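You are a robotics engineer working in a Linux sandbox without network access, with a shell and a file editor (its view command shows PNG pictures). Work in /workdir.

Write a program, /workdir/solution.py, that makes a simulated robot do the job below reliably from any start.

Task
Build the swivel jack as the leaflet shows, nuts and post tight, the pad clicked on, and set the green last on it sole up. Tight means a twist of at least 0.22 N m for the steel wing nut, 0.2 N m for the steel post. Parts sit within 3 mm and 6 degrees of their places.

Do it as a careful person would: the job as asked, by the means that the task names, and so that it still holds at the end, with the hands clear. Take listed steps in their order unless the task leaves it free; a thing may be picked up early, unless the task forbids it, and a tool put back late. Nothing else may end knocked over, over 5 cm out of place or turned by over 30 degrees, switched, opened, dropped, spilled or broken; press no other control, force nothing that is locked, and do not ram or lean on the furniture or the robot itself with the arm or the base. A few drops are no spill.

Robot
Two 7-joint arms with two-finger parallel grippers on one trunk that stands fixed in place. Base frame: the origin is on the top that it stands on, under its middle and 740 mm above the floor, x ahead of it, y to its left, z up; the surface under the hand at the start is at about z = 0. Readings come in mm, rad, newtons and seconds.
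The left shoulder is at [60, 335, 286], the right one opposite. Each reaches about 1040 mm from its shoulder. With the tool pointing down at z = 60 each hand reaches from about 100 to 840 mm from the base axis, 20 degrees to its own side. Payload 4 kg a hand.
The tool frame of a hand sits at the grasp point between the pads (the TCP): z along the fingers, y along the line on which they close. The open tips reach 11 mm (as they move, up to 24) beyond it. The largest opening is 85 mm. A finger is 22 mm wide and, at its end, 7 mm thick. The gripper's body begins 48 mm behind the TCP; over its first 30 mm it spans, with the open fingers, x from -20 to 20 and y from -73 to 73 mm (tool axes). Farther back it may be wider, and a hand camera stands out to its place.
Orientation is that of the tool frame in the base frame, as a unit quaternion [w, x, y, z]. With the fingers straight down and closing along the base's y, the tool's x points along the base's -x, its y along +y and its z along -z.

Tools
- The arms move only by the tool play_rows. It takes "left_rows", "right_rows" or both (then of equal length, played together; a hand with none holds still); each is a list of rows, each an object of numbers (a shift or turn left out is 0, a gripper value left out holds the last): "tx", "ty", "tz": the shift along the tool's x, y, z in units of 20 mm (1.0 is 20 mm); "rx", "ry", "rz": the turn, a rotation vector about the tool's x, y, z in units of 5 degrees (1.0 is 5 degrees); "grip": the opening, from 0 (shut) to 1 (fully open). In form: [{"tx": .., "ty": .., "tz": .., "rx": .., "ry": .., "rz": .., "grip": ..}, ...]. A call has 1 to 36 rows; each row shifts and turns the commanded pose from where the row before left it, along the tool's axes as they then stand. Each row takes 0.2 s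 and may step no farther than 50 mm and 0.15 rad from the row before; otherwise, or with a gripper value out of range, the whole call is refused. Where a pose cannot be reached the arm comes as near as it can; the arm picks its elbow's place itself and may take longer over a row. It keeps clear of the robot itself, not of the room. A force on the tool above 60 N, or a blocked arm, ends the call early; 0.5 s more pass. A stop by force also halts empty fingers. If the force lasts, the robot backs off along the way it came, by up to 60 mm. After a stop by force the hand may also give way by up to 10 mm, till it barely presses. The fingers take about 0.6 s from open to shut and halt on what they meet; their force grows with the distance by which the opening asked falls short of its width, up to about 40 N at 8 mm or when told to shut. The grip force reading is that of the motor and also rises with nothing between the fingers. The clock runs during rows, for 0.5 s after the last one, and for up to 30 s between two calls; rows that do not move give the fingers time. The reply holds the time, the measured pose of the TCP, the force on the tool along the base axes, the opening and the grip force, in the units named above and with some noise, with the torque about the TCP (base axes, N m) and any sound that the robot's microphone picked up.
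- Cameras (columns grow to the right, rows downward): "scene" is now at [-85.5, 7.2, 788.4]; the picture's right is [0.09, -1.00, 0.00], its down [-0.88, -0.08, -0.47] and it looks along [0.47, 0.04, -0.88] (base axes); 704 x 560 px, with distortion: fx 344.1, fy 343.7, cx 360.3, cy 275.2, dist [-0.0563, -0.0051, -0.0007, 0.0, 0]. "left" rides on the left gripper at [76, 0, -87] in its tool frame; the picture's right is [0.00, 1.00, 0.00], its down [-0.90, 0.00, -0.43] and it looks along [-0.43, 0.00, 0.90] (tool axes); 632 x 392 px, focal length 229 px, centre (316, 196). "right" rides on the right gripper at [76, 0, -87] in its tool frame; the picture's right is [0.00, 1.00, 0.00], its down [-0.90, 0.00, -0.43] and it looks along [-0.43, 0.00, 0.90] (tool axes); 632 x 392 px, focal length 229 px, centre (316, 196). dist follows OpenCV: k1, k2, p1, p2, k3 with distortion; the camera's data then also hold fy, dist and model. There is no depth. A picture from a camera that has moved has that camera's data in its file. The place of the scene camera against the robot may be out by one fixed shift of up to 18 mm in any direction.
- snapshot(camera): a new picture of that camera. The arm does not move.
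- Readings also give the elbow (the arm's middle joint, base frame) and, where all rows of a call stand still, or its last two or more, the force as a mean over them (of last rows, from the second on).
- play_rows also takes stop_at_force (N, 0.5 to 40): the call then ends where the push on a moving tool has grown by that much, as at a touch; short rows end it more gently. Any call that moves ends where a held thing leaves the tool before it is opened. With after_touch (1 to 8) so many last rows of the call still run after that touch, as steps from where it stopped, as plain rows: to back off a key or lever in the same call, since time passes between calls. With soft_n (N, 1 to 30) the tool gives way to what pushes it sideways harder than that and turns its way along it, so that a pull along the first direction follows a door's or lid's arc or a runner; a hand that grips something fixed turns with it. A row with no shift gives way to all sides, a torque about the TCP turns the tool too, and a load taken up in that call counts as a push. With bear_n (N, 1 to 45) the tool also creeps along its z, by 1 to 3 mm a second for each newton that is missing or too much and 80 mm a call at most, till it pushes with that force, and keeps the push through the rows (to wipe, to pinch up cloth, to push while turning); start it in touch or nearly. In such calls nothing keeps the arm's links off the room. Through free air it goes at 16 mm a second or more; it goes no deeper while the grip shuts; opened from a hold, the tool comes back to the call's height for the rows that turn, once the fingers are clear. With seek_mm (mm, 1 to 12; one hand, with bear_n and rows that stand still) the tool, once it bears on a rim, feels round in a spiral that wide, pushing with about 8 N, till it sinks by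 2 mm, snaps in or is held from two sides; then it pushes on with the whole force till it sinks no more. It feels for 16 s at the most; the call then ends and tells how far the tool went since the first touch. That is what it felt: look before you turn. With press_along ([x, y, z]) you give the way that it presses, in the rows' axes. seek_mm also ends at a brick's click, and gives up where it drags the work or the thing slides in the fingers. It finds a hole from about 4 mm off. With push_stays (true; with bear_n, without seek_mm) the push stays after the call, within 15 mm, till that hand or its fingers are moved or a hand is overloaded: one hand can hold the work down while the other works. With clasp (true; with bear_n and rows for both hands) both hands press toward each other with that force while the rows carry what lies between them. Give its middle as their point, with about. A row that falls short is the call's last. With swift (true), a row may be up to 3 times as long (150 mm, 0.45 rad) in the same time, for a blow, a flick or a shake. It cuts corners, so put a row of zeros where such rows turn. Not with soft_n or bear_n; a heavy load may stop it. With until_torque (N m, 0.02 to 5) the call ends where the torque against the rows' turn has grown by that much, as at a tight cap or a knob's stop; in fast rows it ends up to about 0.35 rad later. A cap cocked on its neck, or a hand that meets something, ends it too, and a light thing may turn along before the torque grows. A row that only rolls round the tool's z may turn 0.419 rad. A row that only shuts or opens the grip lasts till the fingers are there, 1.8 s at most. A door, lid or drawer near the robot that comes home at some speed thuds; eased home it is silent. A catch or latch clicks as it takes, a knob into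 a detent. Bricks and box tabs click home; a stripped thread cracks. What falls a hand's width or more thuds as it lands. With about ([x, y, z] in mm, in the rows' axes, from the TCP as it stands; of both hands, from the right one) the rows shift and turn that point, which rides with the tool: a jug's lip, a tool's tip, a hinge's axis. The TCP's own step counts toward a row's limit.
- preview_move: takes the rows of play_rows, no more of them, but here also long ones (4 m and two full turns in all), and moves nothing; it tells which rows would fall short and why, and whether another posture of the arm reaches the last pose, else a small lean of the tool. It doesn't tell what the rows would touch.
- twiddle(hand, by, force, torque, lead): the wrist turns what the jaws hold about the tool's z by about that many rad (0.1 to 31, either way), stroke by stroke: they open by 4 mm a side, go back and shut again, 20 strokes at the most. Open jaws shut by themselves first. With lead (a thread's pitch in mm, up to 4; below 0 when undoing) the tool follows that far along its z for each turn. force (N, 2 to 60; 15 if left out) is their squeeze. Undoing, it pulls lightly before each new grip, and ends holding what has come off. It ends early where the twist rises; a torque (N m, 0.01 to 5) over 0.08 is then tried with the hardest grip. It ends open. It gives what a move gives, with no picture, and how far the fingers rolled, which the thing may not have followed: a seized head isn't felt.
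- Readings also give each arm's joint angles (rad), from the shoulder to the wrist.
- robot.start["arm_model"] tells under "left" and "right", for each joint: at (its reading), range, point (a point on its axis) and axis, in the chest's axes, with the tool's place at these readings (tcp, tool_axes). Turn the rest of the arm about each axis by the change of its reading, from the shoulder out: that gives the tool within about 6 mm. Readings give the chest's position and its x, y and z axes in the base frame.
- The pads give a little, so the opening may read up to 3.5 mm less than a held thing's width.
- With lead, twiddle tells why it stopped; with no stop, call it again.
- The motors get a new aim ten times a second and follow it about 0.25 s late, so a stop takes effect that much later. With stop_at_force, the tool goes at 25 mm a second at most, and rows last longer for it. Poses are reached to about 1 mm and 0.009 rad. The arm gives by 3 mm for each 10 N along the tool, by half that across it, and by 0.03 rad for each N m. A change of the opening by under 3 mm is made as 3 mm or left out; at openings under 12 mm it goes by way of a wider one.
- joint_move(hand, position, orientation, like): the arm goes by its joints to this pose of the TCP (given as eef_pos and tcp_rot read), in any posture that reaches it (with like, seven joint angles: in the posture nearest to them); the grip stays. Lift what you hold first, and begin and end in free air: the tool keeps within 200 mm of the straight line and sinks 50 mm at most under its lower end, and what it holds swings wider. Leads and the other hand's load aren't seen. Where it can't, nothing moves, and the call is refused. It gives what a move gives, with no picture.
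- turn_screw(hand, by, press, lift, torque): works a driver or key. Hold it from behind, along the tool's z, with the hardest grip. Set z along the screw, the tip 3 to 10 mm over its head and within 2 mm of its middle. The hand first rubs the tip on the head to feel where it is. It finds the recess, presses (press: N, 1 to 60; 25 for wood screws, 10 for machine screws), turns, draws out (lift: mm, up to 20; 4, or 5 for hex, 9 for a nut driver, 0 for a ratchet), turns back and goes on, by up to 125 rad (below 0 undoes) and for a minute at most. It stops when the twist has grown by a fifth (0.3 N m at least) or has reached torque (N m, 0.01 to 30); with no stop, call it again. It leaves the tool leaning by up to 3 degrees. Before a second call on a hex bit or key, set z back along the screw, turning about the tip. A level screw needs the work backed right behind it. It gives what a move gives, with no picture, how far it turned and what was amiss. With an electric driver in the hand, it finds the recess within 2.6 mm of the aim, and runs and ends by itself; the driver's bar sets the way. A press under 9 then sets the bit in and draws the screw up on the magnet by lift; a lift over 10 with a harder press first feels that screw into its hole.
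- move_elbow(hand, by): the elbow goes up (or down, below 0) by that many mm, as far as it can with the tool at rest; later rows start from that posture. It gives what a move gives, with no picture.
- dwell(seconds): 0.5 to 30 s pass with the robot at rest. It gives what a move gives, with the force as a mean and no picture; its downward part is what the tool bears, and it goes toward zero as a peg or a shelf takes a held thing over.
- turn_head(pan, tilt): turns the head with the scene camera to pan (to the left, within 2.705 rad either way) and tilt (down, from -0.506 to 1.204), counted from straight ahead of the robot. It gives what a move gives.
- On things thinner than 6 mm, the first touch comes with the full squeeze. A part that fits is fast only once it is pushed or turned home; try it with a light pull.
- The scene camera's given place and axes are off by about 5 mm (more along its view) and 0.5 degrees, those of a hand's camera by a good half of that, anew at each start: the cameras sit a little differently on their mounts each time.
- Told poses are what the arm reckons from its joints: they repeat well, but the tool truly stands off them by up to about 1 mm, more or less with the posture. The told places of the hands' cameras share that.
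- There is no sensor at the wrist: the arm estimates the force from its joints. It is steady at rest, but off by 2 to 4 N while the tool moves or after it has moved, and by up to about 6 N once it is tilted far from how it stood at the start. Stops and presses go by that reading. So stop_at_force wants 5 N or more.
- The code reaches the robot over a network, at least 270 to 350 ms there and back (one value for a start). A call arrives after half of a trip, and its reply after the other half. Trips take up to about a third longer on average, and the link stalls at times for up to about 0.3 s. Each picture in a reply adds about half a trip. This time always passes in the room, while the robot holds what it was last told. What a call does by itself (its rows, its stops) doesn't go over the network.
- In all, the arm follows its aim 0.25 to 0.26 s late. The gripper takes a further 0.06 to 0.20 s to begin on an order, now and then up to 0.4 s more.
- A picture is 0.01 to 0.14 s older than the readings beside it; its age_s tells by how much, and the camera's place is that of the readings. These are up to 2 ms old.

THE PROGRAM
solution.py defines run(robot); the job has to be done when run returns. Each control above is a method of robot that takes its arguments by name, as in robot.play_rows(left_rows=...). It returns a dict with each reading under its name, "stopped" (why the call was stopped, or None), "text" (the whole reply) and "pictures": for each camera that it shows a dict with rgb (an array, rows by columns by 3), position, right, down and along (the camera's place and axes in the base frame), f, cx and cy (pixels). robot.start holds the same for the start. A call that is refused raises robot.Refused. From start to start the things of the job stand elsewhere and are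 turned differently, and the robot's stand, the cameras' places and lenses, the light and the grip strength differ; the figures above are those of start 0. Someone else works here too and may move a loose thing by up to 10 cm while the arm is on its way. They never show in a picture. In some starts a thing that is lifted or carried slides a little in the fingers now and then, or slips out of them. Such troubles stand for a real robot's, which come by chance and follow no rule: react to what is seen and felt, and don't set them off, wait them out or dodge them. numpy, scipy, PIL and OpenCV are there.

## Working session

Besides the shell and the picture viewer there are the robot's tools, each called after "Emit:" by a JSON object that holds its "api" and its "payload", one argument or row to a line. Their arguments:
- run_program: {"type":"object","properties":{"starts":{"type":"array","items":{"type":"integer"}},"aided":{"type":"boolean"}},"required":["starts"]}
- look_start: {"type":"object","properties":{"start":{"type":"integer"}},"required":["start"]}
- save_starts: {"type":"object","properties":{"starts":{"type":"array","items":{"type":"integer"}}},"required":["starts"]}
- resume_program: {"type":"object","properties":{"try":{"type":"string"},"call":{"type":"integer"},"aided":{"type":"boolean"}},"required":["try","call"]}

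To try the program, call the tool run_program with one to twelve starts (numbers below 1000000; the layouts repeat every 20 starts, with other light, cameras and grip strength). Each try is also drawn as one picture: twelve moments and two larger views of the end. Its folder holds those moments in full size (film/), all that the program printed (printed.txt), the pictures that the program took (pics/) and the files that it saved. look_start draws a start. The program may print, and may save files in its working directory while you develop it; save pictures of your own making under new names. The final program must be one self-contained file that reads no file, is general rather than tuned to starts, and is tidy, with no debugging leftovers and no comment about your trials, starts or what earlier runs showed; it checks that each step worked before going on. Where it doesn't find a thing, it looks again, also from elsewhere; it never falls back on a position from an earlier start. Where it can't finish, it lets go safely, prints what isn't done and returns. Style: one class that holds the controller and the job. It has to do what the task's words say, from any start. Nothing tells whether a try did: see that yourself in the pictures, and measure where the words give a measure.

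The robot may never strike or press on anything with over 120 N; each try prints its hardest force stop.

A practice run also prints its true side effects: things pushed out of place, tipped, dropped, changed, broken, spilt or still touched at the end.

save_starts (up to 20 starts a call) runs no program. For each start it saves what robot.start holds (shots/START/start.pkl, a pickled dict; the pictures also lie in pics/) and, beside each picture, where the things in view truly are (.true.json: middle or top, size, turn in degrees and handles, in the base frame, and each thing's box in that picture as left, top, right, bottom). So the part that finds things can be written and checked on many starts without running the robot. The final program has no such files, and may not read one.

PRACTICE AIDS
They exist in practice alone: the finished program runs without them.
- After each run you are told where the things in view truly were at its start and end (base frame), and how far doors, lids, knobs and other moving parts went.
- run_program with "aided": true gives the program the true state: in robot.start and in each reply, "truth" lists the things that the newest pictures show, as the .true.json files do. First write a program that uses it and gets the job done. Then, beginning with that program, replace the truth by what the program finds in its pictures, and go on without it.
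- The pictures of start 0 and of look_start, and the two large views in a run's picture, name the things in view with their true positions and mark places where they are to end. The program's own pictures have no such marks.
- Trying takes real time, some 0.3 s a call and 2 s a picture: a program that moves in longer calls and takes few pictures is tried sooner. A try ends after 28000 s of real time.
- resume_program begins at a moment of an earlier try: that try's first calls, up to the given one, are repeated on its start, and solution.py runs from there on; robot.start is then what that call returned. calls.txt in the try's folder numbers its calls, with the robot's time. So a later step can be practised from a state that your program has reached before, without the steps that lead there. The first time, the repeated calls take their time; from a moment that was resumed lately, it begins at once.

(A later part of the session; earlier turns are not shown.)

```bash
cd /workdir; ls; wc -l src/*.py; awk 'length>120' src/*.py; diff -r src_038 src | head -400
```

```text
dev
pics
runs
shots
solution.py
src
src_013
src_014
src_015
src_016
src_017
src_019
src_021
src_024
src_028
src_031
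src_038
start0
states
view
   182 src/a_geo.py
   160 src/b_kit.py
   151 src/c_vis.py
   126 src/d_find.py
   176 src/e_arm.py
   377 src/g_class.py
   310 src/h_job.py
   681 src/i_put.py
   122 src/k_build.py
     4 src/z_run.py
  2289 total
diff -r src_038/d_find.py src/d_find.py
71,72c71,76
<     """Notes where the view shows the tops of the built plates, and where those look smooth and thus bare."""
<     faces, grey = np.zeros_like(view.colours), view.tones.mean(2)
---
>     """Notes where the view shows the tops of the built plates, and where those look smooth and thus bare.
> 
>     Teal paint hardly stands out from the bed, so there it is told by being a little greener.
>     """
>     faces, grey, green = np.zeros_like(view.colours), view.tones.mean(2), -cv2.blur(view.chroma.sum(2), (3, 3))
>     cool = np.isin(view.colours, (GREY, TEAL))
87c91,94
<         view.plates, view.bare = view.plates | face, view.bare | smooth
---
>         if number == 1 and face.any():
>             teal = face & cool & (green > np.median(green[face]) + 0.08)
>             view.colours[teal], smooth[teal] = TEAL, False
>         view.plates, view.bare = view.plates | face, view.bare | smooth & cool
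106c113,116
<     """Patches of the colour, as their pixel and their area in mm2 on the bench."""
---
>     """Patches of the colour, as their pixel and their area in mm2 on the bench.
> 
>     On the plates a patch runs together with the shadows, so there its thickest parts count as patches too.
>     """
108,110c118,124
<     _, _, stats, centres = cv2.connectedComponentsWithStats(cv2.dilate(mask, np.ones((3, 3), np.uint8)))
<     depth = project(view, on_level(view, centres[1:], 20))[1]
<     return zip(centres[1:], stats[1:, cv2.CC_STAT_AREA] * (depth / view.f) ** 2)
---
>     mask = cv2.dilate(mask, np.ones((3, 3), np.uint8))
>     _, _, stats, centres = cv2.connectedComponentsWithStats(mask)
>     thick = cv2.GaussianBlur(cv2.distanceTransform(mask * view.plates, cv2.DIST_L2, 5), (0, 0), 2)
>     cores = (thick > 3) & (thick == cv2.dilate(thick, np.ones((21, 21), np.uint8)))
>     pixels = np.vstack([centres[1:], np.argwhere(cores)[:, ::-1]])
>     areas = np.r_[stats[1:, cv2.CC_STAT_AREA], 6 * thick[cores] ** 2]
>     return zip(pixels, areas * (project(view, on_level(view, pixels, 20))[1] / view.f) ** 2)
diff -r src_038/e_arm.py src/e_arm.py
9a10
> FROM_ABOVE, FROM_BEFORE, FROM_BEHIND = (-20, 0, -35, 15), (-55, -45), (25, 15)  # the hand's leans for a view
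diff -r src_038/g_class.py src/g_class.py
11a12
>         self.lost = {name: [] for name in KINDS}
133c134
<             self.call("move_elbow", hand=hand, by=float(sunk))
---
>             self.call("move_elbow", hand=hand, by=min(float(sunk), 400.0))
183c184
<     def look_at(self, hand, point, yaws=None, distance=270.0, leans=(-20, 0, -35, 15)):
---
>     def look_at(self, hand, point, yaws=None, distance=270.0, leans=FROM_ABOVE):
190c191,192
<             options.append((strain_at(hand, T) + 0.3 * i + 0.3 * k + 9 * (abs(winding(hand, T)) > 155), T))
---
>             awkward = 9 * (abs(winding(hand, T)) > 155) + max(0, -60 - wrist_of(T)[0]) / 10
>             options.append((strain_at(hand, T) + 0.3 * i + 0.3 * k + awkward, T))
215c217
<         """The height of the bench, the board or whatever else bears at each point."""
---
>         """The height of the bench, the board or whatever else bears at each point. The swivel arm has room under it."""
221c223,225
<             level = np.maximum(level, (distance_to(piece, local) < margin) * (T[2, 3] + piece.corners[:, 2].max()))
---
>             under = (points[:, 2] < T[2, 3]) & (shape is KINDS["swivel arm"])
>             bears = (distance_to(piece, local) < margin) & ~under
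>             level = np.maximum(level, bears * (T[2, 3] + piece.corners[:, 2].max()))
224,226c228,231
<     def settled(self, shape, T):
<         """T lowered or raised until the shape rests on what is under it."""
<         points = apply(T, shape.skin)
---
>     def settled(self, shape, T, spread=1.0):
>         """T lowered or raised until the shape, or that share of its spread, rests on what is under it."""
>         middle = apply(T, shape.middle)
>         points = middle + (apply(T, shape.skin) - middle) * (spread, spread, 1)
228c233
<         return shifted(T, (self.floor_under(points, -1.0, in_holder) - points[:, 2]).max() * UP)
---
>         return shifted(T, (self.floor_under(points, -2.5, in_holder) - points[:, 2]).max() * UP)
276c281
<         best = []
---
>         best, raised = [], self.floor_under(on_level(view, [pixel], 70))[0]
279,280c284,285
<             for yaw in range(0, max(span, 1), 20 if shape.radius < 40 else 10):
<                 T = spin(yaw) @ pose(turn=rest)
---
>             for yaw, z in product(range(0, max(span, 1), 20 if shape.radius < 40 else 10), {0, raised * (raised > 40)}):
>                 T = spin(yaw) @ pose(z * UP, rest)
283c288
<                     T = self.settled(shape, shifted(T, on_level(view, pixel, centre[2]) - centre))
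---
>                     T = self.settled(shape, shifted(T, on_level(view, pixel, centre[2]) - centre), 0.4)
312,313c317,321
<     def doubt(self, shape, at):
<         """Shadows on the bed and the print on the board's tag look like steel; a spot that felt empty is suspect."""
---
>     def bar(self, shape, at, strictness):
>         """The likeness that a part needs to count as seen there.
> 
>         Shadows on the bed and the print on the board's tag look like steel, and a spot that felt empty is suspect.
>         """
317c325
<         return 0.1 * (shape.colour == GREY and deceptive) + 0.06 * misses
---
>         return strictness * (shape.least + 0.1 * (shape.colour == GREY and deceptive)) + 0.06 * misses
336c344
<                     if patch.score > strictness * patch.shape.least + self.doubt(patch.shape, patch.at):
---
>                     if patch.score > self.bar(patch.shape, patch.at, strictness):
diff -r src_038/h_job.py src/h_job.py
46c46
<                 self.search(name, None)
---
>                 self.search(name)
52,58c52,61
<     def search(self, name, near):
<         """Looks for such a part where it was last, then all over, and closely at whatever is a little like it."""
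<         spots = [apply(self.bed.T, (x, y, 0)) for x in (300, 100, -120, -330, 480, -500) for y in (170, 20, -140)]
<         views, hints = [], []
<         if near is not None:
<             hints.append(np.r_[near[:2], 15])
<             spots = 3 * hints + sorted(spots, key=lambda spot: np.linalg.norm(spot - near))
---
>     def search(self, name):
>         """Looks for such a part where one was lost, then all over, and closely at whatever is a little like it."""
>         def all_round(points):
>             return list(product(points, (FROM_ABOVE, FROM_BEFORE, FROM_BEHIND)))
> 
>         views, hints, jack = [], self.lost[name][:2], apply(self.bed.T, (30, 0, 10))
>         grid = [apply(self.bed.T, (x, y, 0)) for x in (300, 100, -120, -330, 480, -500) for y in (170, 20, -140)]
>         if hints:
>             grid.sort(key=lambda spot: np.linalg.norm(spot - hints[0]))
>         spots = all_round([*hints, jack, jack]) + [(spot, FROM_ABOVE) for spot in grid]
60,61c63,64
<             spot = spots.pop(0)
<             hand = "left" if spot[1] > 150 else "right"
---
>             spot, leans = spots.pop(0)
>             hand, yaws = "left" if spot[1] > 150 else "right", np.roll([225, 135, 180], -len(views) - len(views) // 3)
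63c66
<             view = self.look_at(hand, spot, [*np.roll([225, 135, 180], -len(views)), 265, 95], 230 + KINDS[name].radius)
---
>             view = self.look_at(hand, spot, [*yaws, 265, 95], 230 + KINDS[name].radius, leans)
72c75
<                         spots = [at, at, *spots]
---
>                         spots = all_round([at]) + spots
75c78
<     def loose(self, name, near=None):
---
>     def loose(self, name):
77,78c80,81
<         for _ in range(3):
<             views = self.search(name, near)
---
>         for _ in range(4):
>             views = self.search(name)
81c84
<             self.spot([name] * (near is not None), views[:4], 0.3)
---
>             self.spot([name] * bool(self.lost[name]), views[:9], 0.3)
87d89
<             near = doubtful.T[:3, 3]
93a96
>         """Strikes the thing off the known ones, and notes where to begin the search for it."""
94a98,99
>         at = np.r_[apply(thing.T, thing.shape.middle)[:2], 15]
>         self.lost[thing.name] = [at, *(spot for spot in self.lost[thing.name] if np.linalg.norm(spot - at) > 70)]
diff -r src_038/i_put.py src/i_put.py
162,165c162,166
<     def press(self, hand, force, **options):
<         """Pushes straight down with that force."""
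<         return self.follow(hand, [self.aimed[hand]] * 3, bear_n=force,
<                            press_along=(-self.aimed[hand][2, :3]).tolist(), **options)
---
>     def press(self, hand, force, aside=None, **options):
>         """Pushes straight down with that force, on the spot or while moving aside."""
>         start = self.aimed[hand]
>         way = [start] * 3 if aside is None else between(start, shifted(start, aside), 2.5)
>         return self.follow(hand, way, bear_n=force, press_along=(-start[2, :3]).tolist(), **options)
355c356,357
<             if self.width(hand) > 10:
---
>             found = self.width(hand) > 10
>             if found:
364a367,368
>             if not found:
>                 break
535a540,576
>         self.draw_out(thing)
> 
>     def touches(self, thing):
>         """Ways to draw the thing aside under the shut fingertips, as (cost, hand, the tool's pose, the direction)."""
>         points, others = apply(thing.T, thing.shape.skin), self.obstacles(thing)
>         top = np.r_[apply(thing.T, thing.shape.middle)[:2], points[:, 2].max()]
>         for way in heading(self.bed.T[:3, 0]) + np.arange(0, 360, 45):
>             ahead, aside = spin(way)[:3, :2].T
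>             if any(clearance(thing.shape, shifted(thing.T, far * ahead + 3 * UP), others, 1) < -1.5
>                    for far in (10, 20, 35)):
>                 continue
>             for yaw, lean, share in product(range(0, 360, 90), (0, 20, 40, 55), (-0.5, 0.1, 0.75)):
>                 T = pose(turn=lean * aside) @ pointing_down(way + yaw)
>                 tips = apply(T, box((-11, 11), (-7, 7), (finger_tip(0),)))
>                 edge = tips[np.argsort(tips @ (UP + ahead / 10))[:2]].mean(0)
>                 at = shifted(T, top + share * ((points - top) @ ahead).max() * ahead - edge)
>                 for hand in HANDS:
>                     cost = 2 * share + lean / 20 + overwound(hand, at) + 2 * self.wariness(hand, at)
>                     yield cost + strain_at(hand, at, shifted(at, 60 * UP)), hand, at, ahead
> 
>     def draw_out(self, thing):
>         """Bears on a thing that lies in a corner and slides it toward the open."""
>         options = ((hand, at, ahead) for cost, hand, at, ahead in sorted(self.touches(thing), key=lambda way: way[0])
>                    if cost < np.inf and all(self.fits_at(hand, shifted(at, far * ahead), 0, self.obstacles(thing))
>                                             for far in (0, 12, 24, 35)))
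>         for hand, at, ahead in islice(options, 8):
>             self.make_way(hand)
>             self.shun(hand, at)
>             if self.travel(hand, self.hover(hand, at, 50), [at, shifted(at, 35 * ahead)], 0):
>                 self.descend(hand, at, 0)
>                 self.press(hand, 8)
>                 if self.height_over(hand, at) > -0.6 * np.ptp(apply(thing.T, thing.shape.corners)[:, 2]):
>                     self.press(hand, 8, 35 * ahead)
>                 else:
>                     self.empty.append(apply(thing.T, thing.shape.middle))
>                 self.rise(hand, 70, 10)
>                 return
605c646
<     def fetch(self, name, place, near):
---
>     def fetch(self, name, place):
614c655
<             thing = self.loose(name, near)
---
>             thing = self.loose(name)
631d671
<             near = apply(thing.T, thing.shape.middle)
636d675
<         near = None
638c677
<             thing, plan = self.fetch(name, place, near)
---
>             thing, plan = self.fetch(name, place)
641d679
<             near = apply(thing.T, thing.shape.middle)
diff -r src_038/k_build.py src/k_build.py
76d75
<         near = None
78c77
<             thing, plan = self.fetch("last", self.meeting_place(), near)
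---
>             thing, plan = self.fetch("last", self.meeting_place())
82d80
<             near = apply(thing.T, thing.shape.middle)
```

```bash
cd /workdir; python3 dev/mk.py dev/s_full.py; timeout 550 python3 dev/fake.py /workdir/states/state_1.pkl 1 2>&1 | tail -8; cat dev/mk.py; cat dev/s_full.py; cat dev/harness.py; cat dev/ev.sh
```

```text
TypeError: JackBuilder.loose() takes 2 positional arguments but 3 were given
end 4 cpu 1.088630432
layout 1
missing ['brass pin']
Stopped because JackBuilder.loose() takes 2 positional arguments but 3 were given. Not fitted: last, swivel arm, spindle foot, saddle, pad, index pin, bearing ring, spacer, brass pin, index block, collar, sleeve, post, wing nut, washer.
"""mk.py [script.py [run call]] : builds solution.py; 'final' builds it without the harness"""
import sys,glob
src=''.join(open(f).read() for f in sorted(glob.glob('/workdir/src/[a-k]_*.py')))
if sys.argv[1:]==['final']: out=src+open('/workdir/src/z_run.py').read()
else:
    out=src+open('/workdir/dev/harness.py').read()
    out+=open(sys.argv[1]).read() if len(sys.argv)>1 else 'def script(J,P): J.build()\n'
    out+='RESUME=%r\n'%(None if len(sys.argv)<3 else (int(sys.argv[3]),open(f'/workdir/runs/{sys.argv[2]}/state_{sys.argv[3]}.pkl','rb').read()),)
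open('/workdir/solution.py','w').write(out); compile(out,'s','exec')
def script(J,P):
    P.log("layout",layout(P)); build=J.build
    def traced():
        try: build()
        except Exception: P.log(traceback.format_exc()); raise
    J.build=traced; J.work()

# ---- dev harness
import pickle, time, traceback, sys
np.set_printoptions(suppress=True, precision=1, linewidth=220)
def rv(T): return np.r_[T[:3,3],np.degrees(Rotation.from_matrix(T[:3,:3]).as_rotvec())]
class Proxy:
    def __init__(s, robot, base=0):
        s.r=robot; s.pics=0; s.h='left'; s.start=robot.start; s.Refused=robot.Refused; s.n=base; s.rec=[s.strip(robot.start)]; s.f=open('log.txt','w'); s.t=robot.start.get('time_s',0); s.cpu=time.process_time()
    def strip(s,o): return {k:({c:{a:b for a,b in p.items() if a!='rgb'} for c,p in v.items()} if k=='pictures' else v) for k,v in o.items()}
    def log(s,*a): print(*a,file=s.f,flush=True)
    def __getattr__(s,name):
        def f(**kw):
            cpu=time.process_time()-s.cpu
            try: o=getattr(s.r,name)(**kw)
            except s.Refused as e: s.n+=1; s.log('REFUSED',name,e); s.rec.append(str(e)); raise
            s.rec.append(s.strip(o)); s.cpu=time.process_time()
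            s.n+=1; s.rec[-1]['kw']=kw; s.rec[-1]['name']=name
            h=s.h=kw.get('hand') or ('left' if 'left_rows' in kw else 'right' if 'right_rows' in kw else s.h); opt={k:(len(v) if k.endswith('rows') else v) for k,v in kw.items() if k not in('position','orientation','like','press_along')}
            if h+'_eef_pos' in o:
                s.t=o['time_s']; extra=[l for l in o['text'].split('\n') if not l.startswith(('left_','right_','left joints','right joints','time_s','chest','head','truth'))]
                s.log(f"#{s.n} t{s.t:.0f} c{cpu:.0f} {name if name!='play_rows' else ''} {' '.join(f'{k}={v}' for k,v in opt.items())} p{o[h+'_eef_pos']} F{o[h+'_wrist_force']} M{o[h+'_moment']} w{o[h+'_gripper_width']} g{o[h+'_grasp_force']} q{np.round(o[h+'_joint angles'],1).tolist()}",' '.join(extra).replace("the force on the tool changed by as much as was asked; the commanded pose now lies on the row's line, as far along as the tool got","FORCE")[:330])
            elif name=='snapshot': s.pics+=1; s.log(f'#{s.n} c{cpu:.0f} pic{s.pics}')
            elif 'every row is in' not in o['text']: s.log(f"#{s.n} c{cpu:.1f} {name} {opt}", o['text'][:200].replace('\n',' ') if name!='snapshot' and 'every row is in' not in o['text'] else '')
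            return o
        return f
def state_of(J):
    def th(t): return {k:v for k,v in vars(t).items() if k not in('shape','views')}
    return dict(mount=J.mount,wood=J.wood,home=J.fixtures[-1][1],things=[th(t) for t in J.things])
def restore(J,st):
    J.mount,J.wood=st['mount'],st['wood']; J.set_out(shifted(st['home'],2*UP)); J.things=[Record(**t,shape=KINDS.get(t['name'],BED),views=[]) for t in st['things']]; J.bed=J.things[0]
    if J.bed.T[2,3]<13:
        J.move_bed(shifted(J.bed.T,2*UP)); J.mount={k:m@pose((0,0,-2*(k in HANDS))) for k,m in J.mount.items()}
    for t in J.things:
        t.score=getattr(t,'score',1.0)
        if t.hand: J.held[t.hand]=t
def brief(x):
    if isinstance(x,np.ndarray) and x.shape==(4,4): return str(rv(x))
    if isinstance(x,Record):
        if hasattr(x,'name') and hasattr(x,'T'): return f"<{x.name} {rv(x.T)} s{getattr(x,'score',0):.2f}>"
        if hasattr(x,'grip'): return f"<plan {x.hand} c{x.cost:.1f} at{rv(x.at)[:3]} lean{tilt_of(x.grip@pose(turn=(0,180,0))):.0f} slant{tilt_of(x.at@pose(turn=(0,180,0))):.0f} open{x.opening}>"
        return '.'
    if isinstance(x,(float,np.floating)): return f'{x:.2f}'
    if isinstance(x,(list,tuple)): return '['+' '.join(map(brief,x[:4]))+']'
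    return str(x)[:40]
def instrument(J,P):
    def wrap(name):
        g=getattr(J,name)
        def f(*a,**k):
            before={id(t):(t.T,getattr(t,'in_hand',None)) for t in J.things}; bed=J.bed.T if J.bed else None
            ob=getattr(a[1],'on_bed',None) if name=='refit' else None
            if name=='regard': t=J.held[a[0]]; o,os_=t.in_hand,t.seems
            washeld=name=='put_down' and J.held[a[0]]
            r=g(*a,**k); extra=''
            if name=='regard':
                sup,S=J.seeming(a[0],t.seems,a[1],(3,2,2)); mid=t.shape.middle
                P.log(f"    regard {t.name} {'SLID' if t.in_hand is not o else 'still'} {apply(S,mid)-apply(os_,mid)} turn {(os_[:3,:3]@turn_between(os_,S))[1]:.1f} sup {sup:.2f}"); return r
            if name=='note_held':
                t=a[1]; P.log(f"    held {t.name} w{t.width} in_hand {apply(t.in_hand,t.shape.middle)} seems {apply(t.seems,t.shape.middle)-apply(t.in_hand,t.shape.middle)} turn {(t.in_hand[:3,:3]@turn_between(t.in_hand,t.seems))[1]:.1f}"); return r
            if name in('untwist','unroll') and not r: return r
            if name=='tell_sides' and a[1].T is before[id(a[1])][0]: return r
            if name=='put_down' and not washeld: return r
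            if name=='refit_bed': P.log(f"    refit_bed {(J.bed.T-bed)[:3,3]} yaw{yaw_between(bed,J.bed.T):.2f} sup{edge_support(BED,J.bed.T,[a[0]],J.obstacles(J.bed)+J.carried()):.2f} {r}"); return r
            if name=='pinpoint': P.log(f"    pinpoint moved {(r[0]-a[2])[:3,3]} share(tool) {J.tool(a[0])[:3,:3].T@r[1]} sup{edge_support(a[1],r[0],[a[3]],a[4]()):.2f}"); return r
            if name=='lower': P.log(f"    lower h={J.height_over(a[0],a[1]):.1f} of {a[2]} off(tool) {(J.tool(a[0])[:3,:3].T@(J.tool(a[0])-a[1])[:3,3])[:2]}"); return r
            if name=='refit':
                if a[1] is not J.bed: P.log(f"    refit {a[1].name} {(a[1].T-J.bed.T@ob)[:3,3]} sup{edge_support(a[1].shape,a[1].T,[a[0]],J.in_front_of(a[1])):.2f}")
                return r
            if name=='sight_last':
                t=J.held[a[0]]; T=J.tool(a[0])@t.in_hand; tr=[x for x in J.reading.get('truth',[]) if x['name']=='green last']
                P.log(f"    sight_last {r} moved hole {apply(t.in_hand,(LAST_HOLE,0,109))-apply(before[id(t)][1],(LAST_HOLE,0,109))} turn {turn_between(before[id(t)][1],t.in_hand)} centre {apply(T,t.shape.middle)} yaw {heading(T[:3,0]):.1f} tilt {tilt_of(T):.1f} pin {a[1].on.T[:3,3]}",[(x['centre'],x['yaw'],x['tilt']) for x in tr]); return r
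            if name=='seated': extra=''
            if name=='confirm': extra=f"by {a[0].T[:3,3]-before[id(a[0])][0][:3,3]}"
            if name=='spot': extra=' '.join(brief(t) for t in J.things if id(t) not in before)
            if name!='spot' or extra: P.log('   ',name,' '.join(map(brief,a)) if name not in('refit','spot') else '','->',brief(r),extra)
            if name in STEPS: pickle.dump(state_of(J),open(f'state_{P.n}.pkl','wb')); P.log('=====',name,brief(a[0]) if a else '',f'done at call {P.n} t {P.t}')
            return r
        setattr(J,name,f)
    for name in TRACED+STEPS:
        if hasattr(J,name): wrap(name)
LAYOUTS={0: [441, 410], 1: [469, 516], 2: [459, 377], 3: [502, 475], 4: [409, 427], 5: [406, 499], 6: [518, 468], 7: [424, 480], 8: [453, 507], 9: [456, 440], 10: [441, 604], 11: [475, 531], 12: [459, 377], 13: [478, 417], 14: [417, 403], 15: [460, 497], 16: [478, 383], 17: [559, 498], 18: [459, 377], 19: [377, 428]}
def layout(P): return min(LAYOUTS,key=lambda n:sum(np.abs(np.array(LAYOUTS[n])-x['centre'][:2]).sum() for x in P.start.get('truth',[]) if x['name']=='green last'))
STEPS=['survey','fit_part','set_last']
TRACED=['spot','confirm','approach','take','regard','refit','lower','slide_in','seated','untwist','hand_over','screw_on','click_on','start_in','lock_arm','shift','press_wings','unroll','note_held','put_down','set_down','holds_fast','tighten','shun','refit_bed','pinpoint','twist','find_bed_again','perch','rescue','sight_last','ease_on','tell_sides','line_up','press_hub','take_stock','draw_out']
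def run(robot):
    P=Proxy(robot,RESUME[0] if RESUME else 0); J=JackBuilder(P); instrument(J,P)
    try:
        if RESUME: restore(J,pickle.loads(RESUME[1]))
        script(J,P)
    except Exception:
        P.log(traceback.format_exc()); print(traceback.format_exc()[-300:])
    finally:
        pickle.dump(state_of(J),open(f'state_{P.n}.pkl','wb')); pickle.dump(P.rec,open('replies.pkl','wb')); P.log('end',P.n,'cpu',time.process_time())
#!/bin/bash
# ev.sh run-glob : notable events with call numbers
for d in /workdir/runs/$1; do echo "-- ${d##*/}"; awk '/^#[0-9]+ /{n=$1} /take .*False|put_down|^    shift|perch|rescue|draw_out|tell_sides|line_up|seated.*False|screw_on.*False|slide_in.*False|start_in.*False|ease_on.*False|press_hub.*False|take_stock|lock_arm.*False|hand_over.*-> None|sight_last False|find_bed_again|left the tool|blocked|thud|seek_mm|TRUE|MESS|REFUSED|Error/{ if ($1 ~ /^#/) {s=""; if (/left the tool/) s=s" DROP"; if (/thud/) s=s" thud"; if (/blocked/) s=s" BLOCKED"; if (/seek_mm/) s=s" seek"; printf "%s%s; ", n, s} else {l=$0; if ($1!="TRUE") gsub(/\[[^]]*\]/,"",l); gsub(/<plan[^>]*>/,"",l); gsub(/ -> None| \./,"",l); gsub(/ +/," ",l); printf "%s%s; ", n, substr(l,1,80)} }' $d/log.txt; echo; done
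```

```bash
cd /workdir; grep -n "loose(\|search(\|fetch(\|near\b" src/*.py dev/fake.py | head -30; cat dev/fake.py
```

```text
src/c_vis.py:27:        near = points @ piece.planes[:, :3].T + piece.planes[:, 3] + 0.15
src/c_vis.py:28:        fall = near - (piece.planes[:, :3] @ eye + piece.planes[:, 3] + 0.15)
src/c_vis.py:29:        t = near / np.where(np.abs(fall) < 1e-9, 1e-9, fall)
src/c_vis.py:100:    """The pose near T whose edges match the views; slack bounds its shifts and turns along the axes."""
src/g_class.py:122:        """Turns a wrist that is near the end of its roll back toward the middle."""
src/g_class.py:201:        """The shape's pose near T in this view, and the camera's own share in it.
src/g_class.py:248:        """The likeness and the pose of a loose part near T: flat on its floor, or else leaning."""
src/h_job.py:46:                self.search(name)
src/h_job.py:52:    def search(self, name):
src/h_job.py:78:    def loose(self, name):
src/h_job.py:81:            views = self.search(name)
src/i_put.py:4:        above, near = drawn_up(goal, start[2, 3] - goal[2, 3] - 5), drawn_up(goal, 40)
src/i_put.py:5:        way = between(start, above, 5, 4) + between(above, near, 5) + between(near, goal, 5)
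src/i_put.py:15:            over, near, touch = (shifted(end, z * UP - 4 * outward) for z in (45, 14, 5))
src/i_put.py:17:                self.follow(hand, between(self.aimed[hand], near, 5) + between(near, touch, 2) + between(touch, end, 2),
src/i_put.py:646:    def fetch(self, name, place):
src/i_put.py:655:            thing = self.loose(name)
src/i_put.py:677:            thing, plan = self.fetch(name, place)
src/k_build.py:77:            thing, plan = self.fetch("last", self.meeting_place())
dev/fake.py:29:def loose(J,name,near=None):
dev/fake.py:33:    return _loose(J,name,near)
import sys,os,pickle,glob
os.makedirs('/tmp/fk',exist_ok=True); os.chdir('/tmp/fk')
exec(compile(open('/workdir/solution.py').read(),'/workdir/solution.py','exec'))
class Fake:
    class Refused(Exception): pass
    def __init__(s,n):
        s.start=pickle.load(open(f'/workdir/shots/{n}/start.pkl','rb')); s.r={k:v for k,v in s.start.items() if k!='pictures'}; s.r['text']=''; s.r['stopped']=None
        s.T={h:pose(s.r[h+'_eef_pos'],Rotation.from_quat(np.roll(s.r[h+'_tcp_rot'],-1)).as_matrix()) for h in HANDS}
    def out(s):
        for h in HANDS: s.r[h+'_eef_pos']=s.T[h][:3,3].round(1).tolist(); s.r[h+'_tcp_rot']=np.roll(Rotation.from_matrix(s.T[h][:3,:3]).as_quat(),1).tolist()
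        return dict(s.r)
    def play_rows(s,**k):
        for h in HANDS:
            for r in k.get(h+'_rows',()):
                d=np.array([r.get(a,0) for a in ('tx','ty','tz','rx','ry','rz')]); assert np.linalg.norm(d[:3])<=2.5 and (np.linalg.norm(d[3:])<=1.718 or abs(d[5])<4.8 and np.abs(d[3:5]).max()<1e-3),d
                s.T[h]=s.T[h]@pose(d[:3]*20,d[3:]*5); s.r['time_s']+=.2
                if 'grip' in r: s.r[h+'_gripper_width']=r['grip']*85 or (JJ.held[h].width if JJ.held[h] else s.w)
        s.r['time_s']+=.85; o=s.out(); o['heard']='snap' if k.get('bear_n')==28 else None; o['stopped']='the torque grew' if k.get('until_torque')==.4 else None
        return o
    def preview_move(s,**k): return dict(text='every row is in reach')
    def snapshot(s,camera): return dict(pictures=s.start['pictures'],text='')
    def joint_move(s,hand,position,orientation,like): s.T[hand]=pose(position,Rotation.from_quat(np.roll(orientation,-1)).as_matrix()); return s.out()
    def __getattr__(s,n): return lambda **k: s.out()
fit=lambda shape,T,*a,**k:T
edge_support=lambda *a,**k:.5; colour_match=lambda *a,**k:(.5,np.zeros(2))
def survey(J):
    global JJ; JJ=J; restore(J,pickle.load(open(STATE.replace('N',str(N)),'rb'))); print('missing',J.missing())
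_loose=JackBuilder.loose
def loose(J,name,near=None):
    if not any(t.name==name and not t.built for t in J.things):
        c=[t for t in TRUTH(N) if NAMES.get(t["name"])==name]; sh=KINDS[name]; print("adding",name)
        p=c[0]["centre"] if c else (330,-200,0); J.things.append(Record(name=name,shape=sh,T=J.settled(sh,pose(p,LYING if c and c[0]["tilt"]>80 else (0,0,0))@pose(-sh.middle)),score=.3,hand=None,built=False,views=[]))
    return _loose(J,name,near)
JackBuilder.loose=loose
import json
exec([l for l in open("/workdir/dev/dw.py") if l.startswith("NAMES")][0])
TRUTH=lambda n:[x for f in glob.glob(f"/workdir/shots/{n}/pics/*.true.json") for x in json.load(open(f))["things"]]
JackBuilder.survey=survey; JackBuilder.review=lambda *a:None
_take=JackBuilder.take
def take(J,t,p): J.robot.r.w=p.width; r=_take(J,t,p); J.robot.r.w=WAIST; return r
JackBuilder.take=take
_go=JackBuilder.go
def go(J,hand,goal,then=(),opening=None):
    r=_go(J,hand,goal,then,opening)
    if not r and os.environ.get('DBG'):
        a=J.aimed[hand]; print('NO ROUTE',hand,rv(a),rv(goal),'ends',J.room(hand,a,30),J.room(hand,goal,30),strain_at(hand,goal))
        for h in (0,max(a[2,3],goal[2,3])+70,max(a[2,3],goal[2,3])+180):
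            print('  ',round(h),[(round(float(strain_at(hand,T)),1),round(J.room(hand,T,21))) for T in course(hand,a,goal,h,0)])
    return r
JackBuilder.go=go
STATE=sys.argv[1]
_c=JackBuilder.click_on
JackBuilder.click_on=lambda J,p,h,T:_c(J,p,h,T) or J.seated(p,h,T)
JackBuilder.likeness=lambda *a:.5; JackBuilder.holds_fast=lambda *a:True; JackBuilder.twist=lambda *a:.4; JackBuilder.raise_elbow=lambda *a:False; JackBuilder.untwist=lambda *a:False; JackBuilder.refit=lambda J,v,t:setattr(t,'T',J.bed.T@t.on_bed) if t is not J.bed else None
for n in map(int,sys.argv[2:]): N=n; print('layout',n); run(Fake(n)); os.system(f'cp log.txt log{n}.txt; grep -E "FAILED|Error|^end|untwist|shun|put_down|nudge|take.*False" log.txt')
```

```bash
cd /workdir; sed -i 's/def loose(J,name,near=None):/def loose(J,name):/; s/return _loose(J,name,near)/return _loose(J,name)/' dev/fake.py; timeout 550 python3 dev/fake.py /workdir/states/state_1.pkl 1 2>&1 | tail -8; cat src/a_geo.py src/b_kit.py
```

```text
end 490 cpu 45.292939378
layout 1
missing ['brass pin']
adding brass pin
The jack is built and the last sits on it.
The pad was pressed down, but not heard to click.
"""Builds the swivel jack of the leaflet and sets the green last on it, sole up.

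Every part has a small solid model. The hand cameras find the parts by colour and measure them by
fitting the models' edges; grips are chosen by checking reach and clearance at both ends of a carry.
Lengths are in mm, angles in degrees, and poses are 4x4 matrices in the robot's base frame.
"""
import os
from functools import lru_cache
from itertools import chain, islice, product
from types import SimpleNamespace as Record

os.environ.setdefault("OPENBLAS_NUM_THREADS", "1")

import cv2
import numpy as np
from scipy.spatial import ConvexHull
from scipy.spatial.transform import Rotation

UP = np.array([0.0, 0.0, 1.0])
HANDS = ("left", "right")


# ---------------------------------------------------------------- poses

def unit(v):
    return v / np.maximum(np.linalg.norm(v, axis=-1, keepdims=True), 1e-9)


def pose(at=(0, 0, 0), turn=(0, 0, 0)):
    """A pose from a place and a rotation vector or a rotation matrix."""
    out = np.eye(4)
    out[:3, 3] = at
    out[:3, :3] = turn if np.ndim(turn) == 2 else cv2.Rodrigues(np.radians(np.array(turn, float)))[0]
    return out


def spin(angle):
    return pose(turn=(0, 0, angle))


def inverse(T):
    return pose(-T[:3, :3].T @ T[:3, 3], T[:3, :3].T)


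def apply(T, points):
    return np.asarray(points, float) @ T[:3, :3].T + T[:3, 3]


def shifted(T, by):
    return pose(T[:3, 3] + by, T[:3, :3])


def twisted(T, shift, turn, centre):
    """T turned about a point and then shifted."""
    return pose(centre + shift, turn) @ shifted(T, -centre)


def turn_between(A, B):
    """The rotation vector, in A's axes, that leads from A to B."""
    return np.degrees(Rotation.from_matrix(A[:3, :3].T @ B[:3, :3]).as_rotvec())


def gap(A, B):
    return np.linalg.norm(A[:3, 3] - B[:3, 3]), np.linalg.norm(turn_between(A, B))


def tip_over(a, b):
    """The shortest rotation vector that takes direction a to direction b."""
    axis = np.cross(a, b)
    return unit(axis) * np.degrees(np.arctan2(np.linalg.norm(axis), np.dot(a, b)))


def tilt_of(T):
    return np.degrees(np.arccos(np.clip(T[2, 2], -1, 1)))


def slant_of(T):
    """How far the tool is from pointing straight down."""
    return 180 - tilt_of(T)


def heading(v):
    return np.degrees(np.arctan2(v[1], v[0]))


def pointing_down(yaw, lean=0.0):
    """The tool upright, then leaned about the line on which the fingers close."""
    return spin(yaw) @ pose(turn=(0, 180 - lean, 0))


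# ---------------------------------------------------------------- solid models

def disc(r, x=0.0, y=0.0, sides=24):
    a = np.arange(sides) * 2 * np.pi / sides
    r = r / np.cos(np.pi / sides) ** 0.7
    return np.c_[x + r * np.cos(a), y + r * np.sin(a)]


def prism(outlines, low, high):
    outline = np.vstack(outlines)
    return np.vstack([np.c_[outline, np.full(len(outline), z)] for z in (low, high)])


def turned(*profile, x=0.0, y=0.0, sides=24):
    return np.vstack([np.c_[disc(r, x, y, sides), np.full(sides, z)] for r, z in profile])


def box(xs, ys, zs):
    return np.array(list(product(xs, ys, zs)), float)


def slab(length, width, height, radius):
    """A block on z = 0 with all its edges rounded."""
    quarter = np.radians([0, 30, 60, 90])
    bulge = radius * np.array([(np.cos(a) * np.cos(b), np.sin(a) * np.cos(b), np.sin(b))
                               for a, b in product(quarter, quarter)])
    core = np.array([length, width, height]) / 2 - radius
    return np.vstack([(core + bulge) * signs for signs in product((-1, 1), repeat=3)]) + height / 2 * UP


def solid(colour, points):
    hull = ConvexHull(points)
    return Record(colour=colour, hull=hull, corners=hull.points[hull.vertices],
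                  planes=np.unique(hull.equations.round(4), axis=0))


def distance_to(piece, points):
    """How far the points lie outside a convex piece at the least; below zero inside it."""
    return (points @ piece.planes[:, :3].T + piece.planes[:, 3]).max(-1)


def edge_samples(a, b, first, second, sharp, step):
    count = max(1, round(np.linalg.norm(b - a) / step))
    return [[*(a + (b - a) * (t + 0.5) / count), *(b - a) / count, *first, *second, sharp] for t in range(count)]


def model(pieces, holes=(), marks=(), step=2.0):
    """A shape of convex pieces (colour, points), holes (x, y, radius, low, high) and printed outlines."""
    solids, rows = [solid(*piece) for piece in pieces], []
    for piece in solids:
        hull, mine = piece.hull, []
        for i, around in enumerate(hull.neighbors):
            for k, j in enumerate(around):
                first, second = hull.equations[[i, j], :3]
                if i < j and first @ second < 0.9999:
                    ends = hull.points[np.delete(hull.simplices[i], k)]
                    mine += edge_samples(*ends, first, second, first @ second < 0.6, step)
        mine = np.array(mine)
        for other in solids:
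            if other is not piece:
                mine = mine[distance_to(other, mine[:, :3]) > 0.05]
        rows += list(mine)
    lines = [(disc(r, x, y, 16), z, side) for x, y, r, low, high in holes
             for z, side in ((low, -UP), (high, UP)) if z is not None]
    for outline, z, side in lines + [(outline, z, UP) for outline, z in marks]:
        outline = np.c_[outline, np.full(len(outline), z)]
        for a, b in zip(outline, np.roll(outline, 1, 0)):
            rows += edge_samples(a, b, side, side, True, step)
    rows, corners = np.array(rows, float), np.vstack([piece.corners for piece in solids])
    middle = (corners.min(0) + corners.max(0)) / 2
    return Record(solids=solids, holes=holes, points=rows[:, :3], tangents=rows[:, 3:6], first=rows[:, 6:9],
                  second=rows[:, 9:12], sharp=rows[:, 12] > 0, corners=corners, middle=middle,
                  radius=np.linalg.norm(corners - middle, axis=1).max(), skin=np.vstack([corners, rows[:, :3]]))


def clearance(shape, T, others, enough=10.0):
    """The least gap between a shape and the bench or the other (shape, pose) pairs, up to `enough`."""
    points, back = apply(T, shape.skin), inverse(T)
    low, high = points.min(0), points.max(0)
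    least = min(enough, low[2])
    for other, place in others:
        corners = apply(place, other.corners)
        start, end = corners.min(0) - enough, corners.max(0) + enough
        if (start < high).all() and (end > low).all():
            close = apply(inverse(place), points[((points > start) & (points < end)).all(1)])
            corners = apply(back, corners[((corners > low - enough) & (corners < high + enough)).all(1)])
            for pieces, inside in ((other.solids, close), (shape.solids, corners)):
                if len(inside):
                    least = min(least, *(distance_to(piece, inside).min() for piece in pieces))
    return least


# ---------------------------------------------------------------- the kit

WOOD, GREY, TEAL, GREEN, GOLD, RED = range(6)
UPRIGHT, LYING, UPSIDE_DOWN = (0, 0, 0), (0, 90, 0), (0, 180, 0)
SPINDLE, STUD, INDEX, ROD = -70, 53, 18, 70
BOARD_TOP, BED_LEVEL, STUD_TOP, SPINDLE_TOP = 12, 14, 33.2, 57
LEAD, TIGHT = 1.3, 0.28


def across(low, high, width, x=0, yaw=None, depth=None, slant=57):
    """A hold on an upright line of a part: from any side, or with the jaws closing along y turned by yaw."""
    return Record(frame=pose((x, 0, (low + high) / 2), (0, 0, yaw or 0)), length=high - low, width=width,
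                  step=15 if yaw is None else 180, depth=depth or min(15, (high - low) / 2 + 6), slant=slant)


def end_to_end(radius, height):
    """A hold on both ends of a round part that lies with its x downward."""
    frame = pose((0, 0, height / 2), (0, -90, 0)) @ spin(90)
    return Record(frame=frame, length=1.4 * radius, width=height, step=180, depth=radius + 3, slant=57)


def on_edge(x, y, height, side, depth=3):
    """A hold on the top and the underside of a part that has fallen over, with the side at that heading up."""
    frame = pose((x, y, height / 2), (0, 0, side + 90)) @ pose(turn=(90, 0, 0))
    return Record(frame=frame, length=20, width=height, step=180, depth=depth, slant=57)


def kind(shape, holds=(), rests=(UPRIGHT,), period=0, **more):
    """A sort of part, with the ways in which it can be held and in which it usually rests on a flat floor.

    period: the turn about its z after which it looks the same again; 0 if it is round.
    reversible: it is the same either way up.
    tumbles, edge_holds: how else it may rest after a fall, and how it can then be held to be stood up.
    twin: a turn about its middle after which only its holes tell how it lies.
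    leans: angles from which it tips upright when it is let go.
    creep: by how much its width in the fingers may vary while it is still held well.
    least: the likeness at which it counts as seen.
    plain: how far under its top its colour shows, if not all over. Steel mirrors the wood except where it faces up.
    """
    colour = shape.solids[0].colour
    usual = dict(reversible=False, tumbles=(), edge_holds=[], twin=None, leans=(0,), creep=4, least=0.16,
                 plain=int(colour == GREY))
    shape = Record(**vars(shape), **{**usual, **more}, colour=colour, holds=holds, usual_rests=rests, period=period)
    shape.rests = *rests, *shape.tumbles
    coloured = np.vstack([piece.corners for piece in shape.solids if piece.colour == shape.colour])
    shape.body = (coloured.min(0) + coloured.max(0)) / 2
    return shape


def tumbled(shape, T):
    """Whether the part, flat on its floor, rests in a way that it only comes to by a fall."""
    erect = abs(T[2, 2]) if shape.reversible else T[2, 2]
    return all(abs(erect - pose(turn=rest)[2, 2]) > 0.1 for rest in shape.usual_rests)


def tube(colour, outer, inner, height, **more):
    shape = model([(colour, turned((outer, 0), (outer, height)))], [(0, 0, inner, 0, height)])
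    holds = [across(0, height, 2 * outer)] + (height > 2 * outer) * [end_to_end(outer, height)]
    return kind(shape, holds, reversible=True, **more)


def last_shape():
    """The last on its sole with the toe along x: level slices of the heel, upright ones of the forefoot."""
    def rounded_end(z, end, length, wide):
        a = np.radians(np.arange(-90, 91, 15))
        return np.c_[end + length * (1 - np.cos(a)), wide * np.sin(a), np.full(len(a), z)]

    def neck(z):
        return [rounded_end(z, -100, 32, 21.2), rounded_end(z, -7.3, -42, 21.2)]

    def forefoot(x, middle, wide, low, high):
        side = (0.94, 0), (1, 0.25), (0.96, 0.55), (0.83, 0.8), (0.59, 0.97)
        return [(x, middle + sign * wide * y, low + (high - low) * z) for y, z in side for sign in (-1, 1)]

    heel = [rounded_end(*row) for row in ((0, -107.2, 31, 28.1), (9, -110.7, 32, 29.8), (24, -112, 31, 28.7),
                                          (42, -109.8, 33.5, 27), (65, -104.6, 36.5, 24.7), (65, 7.3, -42, 24.2))]
    front = [forefoot(*row) for row in (
        (-45, 0, 28.9, 0, 58), (-20, 0, 30.3, 0, 71), (0, 0, 33.7, 0, 58), (14, 0, 36.5, 0, 51), (30, 0, 39.1, 0, 45),
        (48, 0.6, 39.7, 0, 41.5), (64, 1.2, 38.5, 0.8, 36), (80, 2, 34, 2, 32.3), (95, 3, 25.8, 4.5, 29.8),
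        (105, 3.6, 15.9, 6.8, 27.7), (111, 4, 4.2, 8.4, 23))]
    pieces = heel + neck(87) + front[:1], neck(84) + neck(LAST_HEIGHT), front[:3], front[2:5], front[4:]
    return model([(GREEN, np.vstack(piece)) for piece in pieces], [(LAST_HOLE, 0, 5.4, None, LAST_HEIGHT)], step=3)


LAST_HOLE, LAST_HEIGHT, WAIST = -64.7, 109, 66
WING = [(7, 2.4), (11.3, 2.4), (18, 10.4), (19, 17.5), (16.4, 20.7), (11.5, 20.5), (7, 11.7)]
ON_HUB, ON_BOTH_WINGS, ON_ONE_WING = (90, 0, 0), (121, 0, 0), ((89.1, -14.9, 14.9), (89.1, 14.9, -14.9))
LABEL = np.array([(45, -64.6, 10), (115.6, -64.6, 10), (115.6, -50.1, 10), (45, -50.1, 10)])
BED = kind(model(
    [(GREY, slab(250, 140, 10, 2))]
    + [(GREY, turned((4, 10), (4, STUD_TOP - 2), (3, STUD_TOP), x=SPINDLE, y=y)) for y in (-STUD, STUD)]
    + [(GREY, turned((3, 10), (3, 19.5), (1.7, 21.5), x=INDEX, y=y)) for y in (-38, 38)],
    marks=[(LABEL[:, :2], 10)], step=3), period=360)
THREAD_TIP = model([(GREY, turned((4, -7), (4, -2), (3, 0)))], marks=[(disc(3)[::2], 0)], step=1)
KINDS = {
    "last": kind(
        last_shape(), [across(86, 109, 45.5, -48, 0)], period=360, creep=8, least=0.08, leans=(0, 28, 34),
        tumbles=((95.4, -7.9, 0), (-95.4, -7.9, 0)), edge_holds=[on_edge(26, 0, 56, side, 0) for side in (90, -90)]),
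    "swivel arm": kind(
        model([(TEAL, prism([disc(20), disc(15, 140)], 0, 14)), (GREY, turned((5, 14), (5, 100), (3.5, 102), x=140))],
              [(0, 0, 8.4, 0, 14), (88, 0, 4.2, 0, 14)]),
        [across(0, 14, 35.5, 64, 0)], period=360, leans=(0, 38, 44),
        tumbles=((90, 3.2, 0), (-90, 3.2, 0)), edge_holds=[on_edge(70, 0, 14, side) for side in (90, -90)]),
    "spindle foot": kind(
        model([(TEAL, prism([disc(15, 0, -STUD), box((-26, 26), (-11, 11), (0,))[:, :2], disc(15, 0, STUD)], 0, 10)),
               (TEAL, turned((20, 10), (20, 18))), (GREY, turned((8, 18), (8, 46.5), (6.5, 48))),
               (GREY, turned((4, 48), (4, SPINDLE_TOP - 2), (3, SPINDLE_TOP)))],
              [(0, y, 4.5, 0, 10) for y in (-STUD, STUD)]),
        [across(0, 10, 52, 0, 90)], period=180, leans=(0, 36, 48),
        tumbles=((0, 116, 0),), edge_holds=[on_edge(0, y, 10, side, -3) for y in (35, -35) for side in (0, 180)]),
    "saddle": kind(
        model([(TEAL, turned((12.5, 0), (12.5, 12))), (TEAL, turned((18, 12), (18, 16))),
               (TEAL, turned((5.75, 16), (5.75, 22)))], [(0, 0, 5.5, 0, None)]),
        [across(11, 17, 36, depth=12)], tumbles=((0, 65.4, 0), UPSIDE_DOWN), leans=(0, 25)),
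    "pad": kind(
        model([(RED, turned((16.7, 0), (17.6, 0.9), (17.6, 11.1), (16.7, 12)))], [(0, 0, 6.2, 0, None)]),
        [across(0, 12, 36)], tumbles=(LYING,), twin=UPSIDE_DOWN, leans=(0, 30)),
    "index pin": kind(
        model([(RED, turned((6.75, 38), (9, 44), (9, 50), (7, 52))), (RED, turned((8, 30), (8, 33), (6.75, 38))),
               (GREY, turned((3, 0), (4, 1.5), (4, 30)))]),
        [across(42, 52, 18), end_to_end(6, 52)], (UPRIGHT, LYING), leans=(), least=0.1),
    "bearing ring": tube(GOLD, 19.6, 8.4, 8, tumbles=(LYING,)),
    "spacer": tube(GOLD, 12.2, 5.5, 10, tumbles=(LYING,)),
    "brass pin": kind(
        model([(GOLD, turned((4.2, 0), (5, 1), (5.02, 21), (5, 41), (4.2, 42)))]),
        [across(22, 42, 10), end_to_end(5, 42)], (UPRIGHT, LYING), reversible=True, plain=22),
    "index block": kind(
        model([(GREY, slab(24, 100, 26, 3))],
              [(0, y, 3.2 if abs(y) > 20 else 4.25, 0, 26) for y in range(-38, 39, 19)]),
        [across(2, 26, 24, 0, 90)], period=180, reversible=True, leans=(0, 35, 37),
        twin=LYING, edge_holds=[on_edge(0, 0, 26, side, -5) for side in (0, 180)]),
    "collar": tube(GREY, 15.7, 8.5, 8, tumbles=(LYING,)),
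    "sleeve": tube(GREY, 11, 5.5, 58, rests=(UPRIGHT, LYING)),
    "post": kind(
        model([(GREY, turned((12.7, 0), (12.7, 28)))], [(0, 0, 4.9, None, 28), (0, 0, 3.8, 0, None)]),
        [across(6, 28, 25.4), end_to_end(12.7, 28)], (UPRIGHT, LYING), twin=UPSIDE_DOWN),
    "wing nut": kind(
        model([(GREY, turned((8.2, 0), (8.2, 9.8)))]
              + [(GREY, [(sign * x, y, z) for x, z in WING for y in (-1.8, 1.8)]) for sign in (-1, 1)],
              [(0, 0, 4.1, 0, 9.8)], step=1.5),
        [across(14, 21, 38, 0, 90, depth=12, slant=35)], (UPRIGHT, ON_BOTH_WINGS, ON_HUB, *ON_ONE_WING),
        period=180, leans=(0, 24, 36), least=0.2),
    "washer": tube(GREY, 11, 4.3, 4),
}
PAIRS, PLATES = ("spacer", "wing nut", "washer"), ("bed", "spindle foot", "index block", "swivel arm")

# What surrounds the bed, from the board's top under its middle. Parts can rest on the first three.
TAG = (-350, -72)
BOARD = model([(WOOD, box((-419, 419), (-82.5, 226), (-12, 0)))], step=50)
RACK = model([(WOOD, box((-380, -364), (-46, 45), (0, 8)))], step=50)
HOLDER = model([(WOOD, box((168, 268), (169, 205), (0, 18)))], step=50)
EASEL = (252, -12), (252, 8), (383, 240), (420, 240), (420, -12)
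LEAFLET = model([(GREY, [(x, y, z) for x in (-225, 225) for y, z in EASEL]),
                 (GREY, box((-900, 900), (420, 500), (-12, 900)))], step=500)
FLANNEL = model([(RED, box((434, 700), (-100, 110), (-12, 28)))], step=500)
TRUNK = model([(GREY, turned((58, 0), (58, 136), sides=12)), (GREY, box((-66, 85), (-32, 43), (64, 136))),
               (GREY, turned((53, 136), (53, 800), sides=12))]
              + [(GREY, turned((52, 0), (52, 340), x=60, y=y, sides=12)) for y in (-335, 335)], step=500)
```

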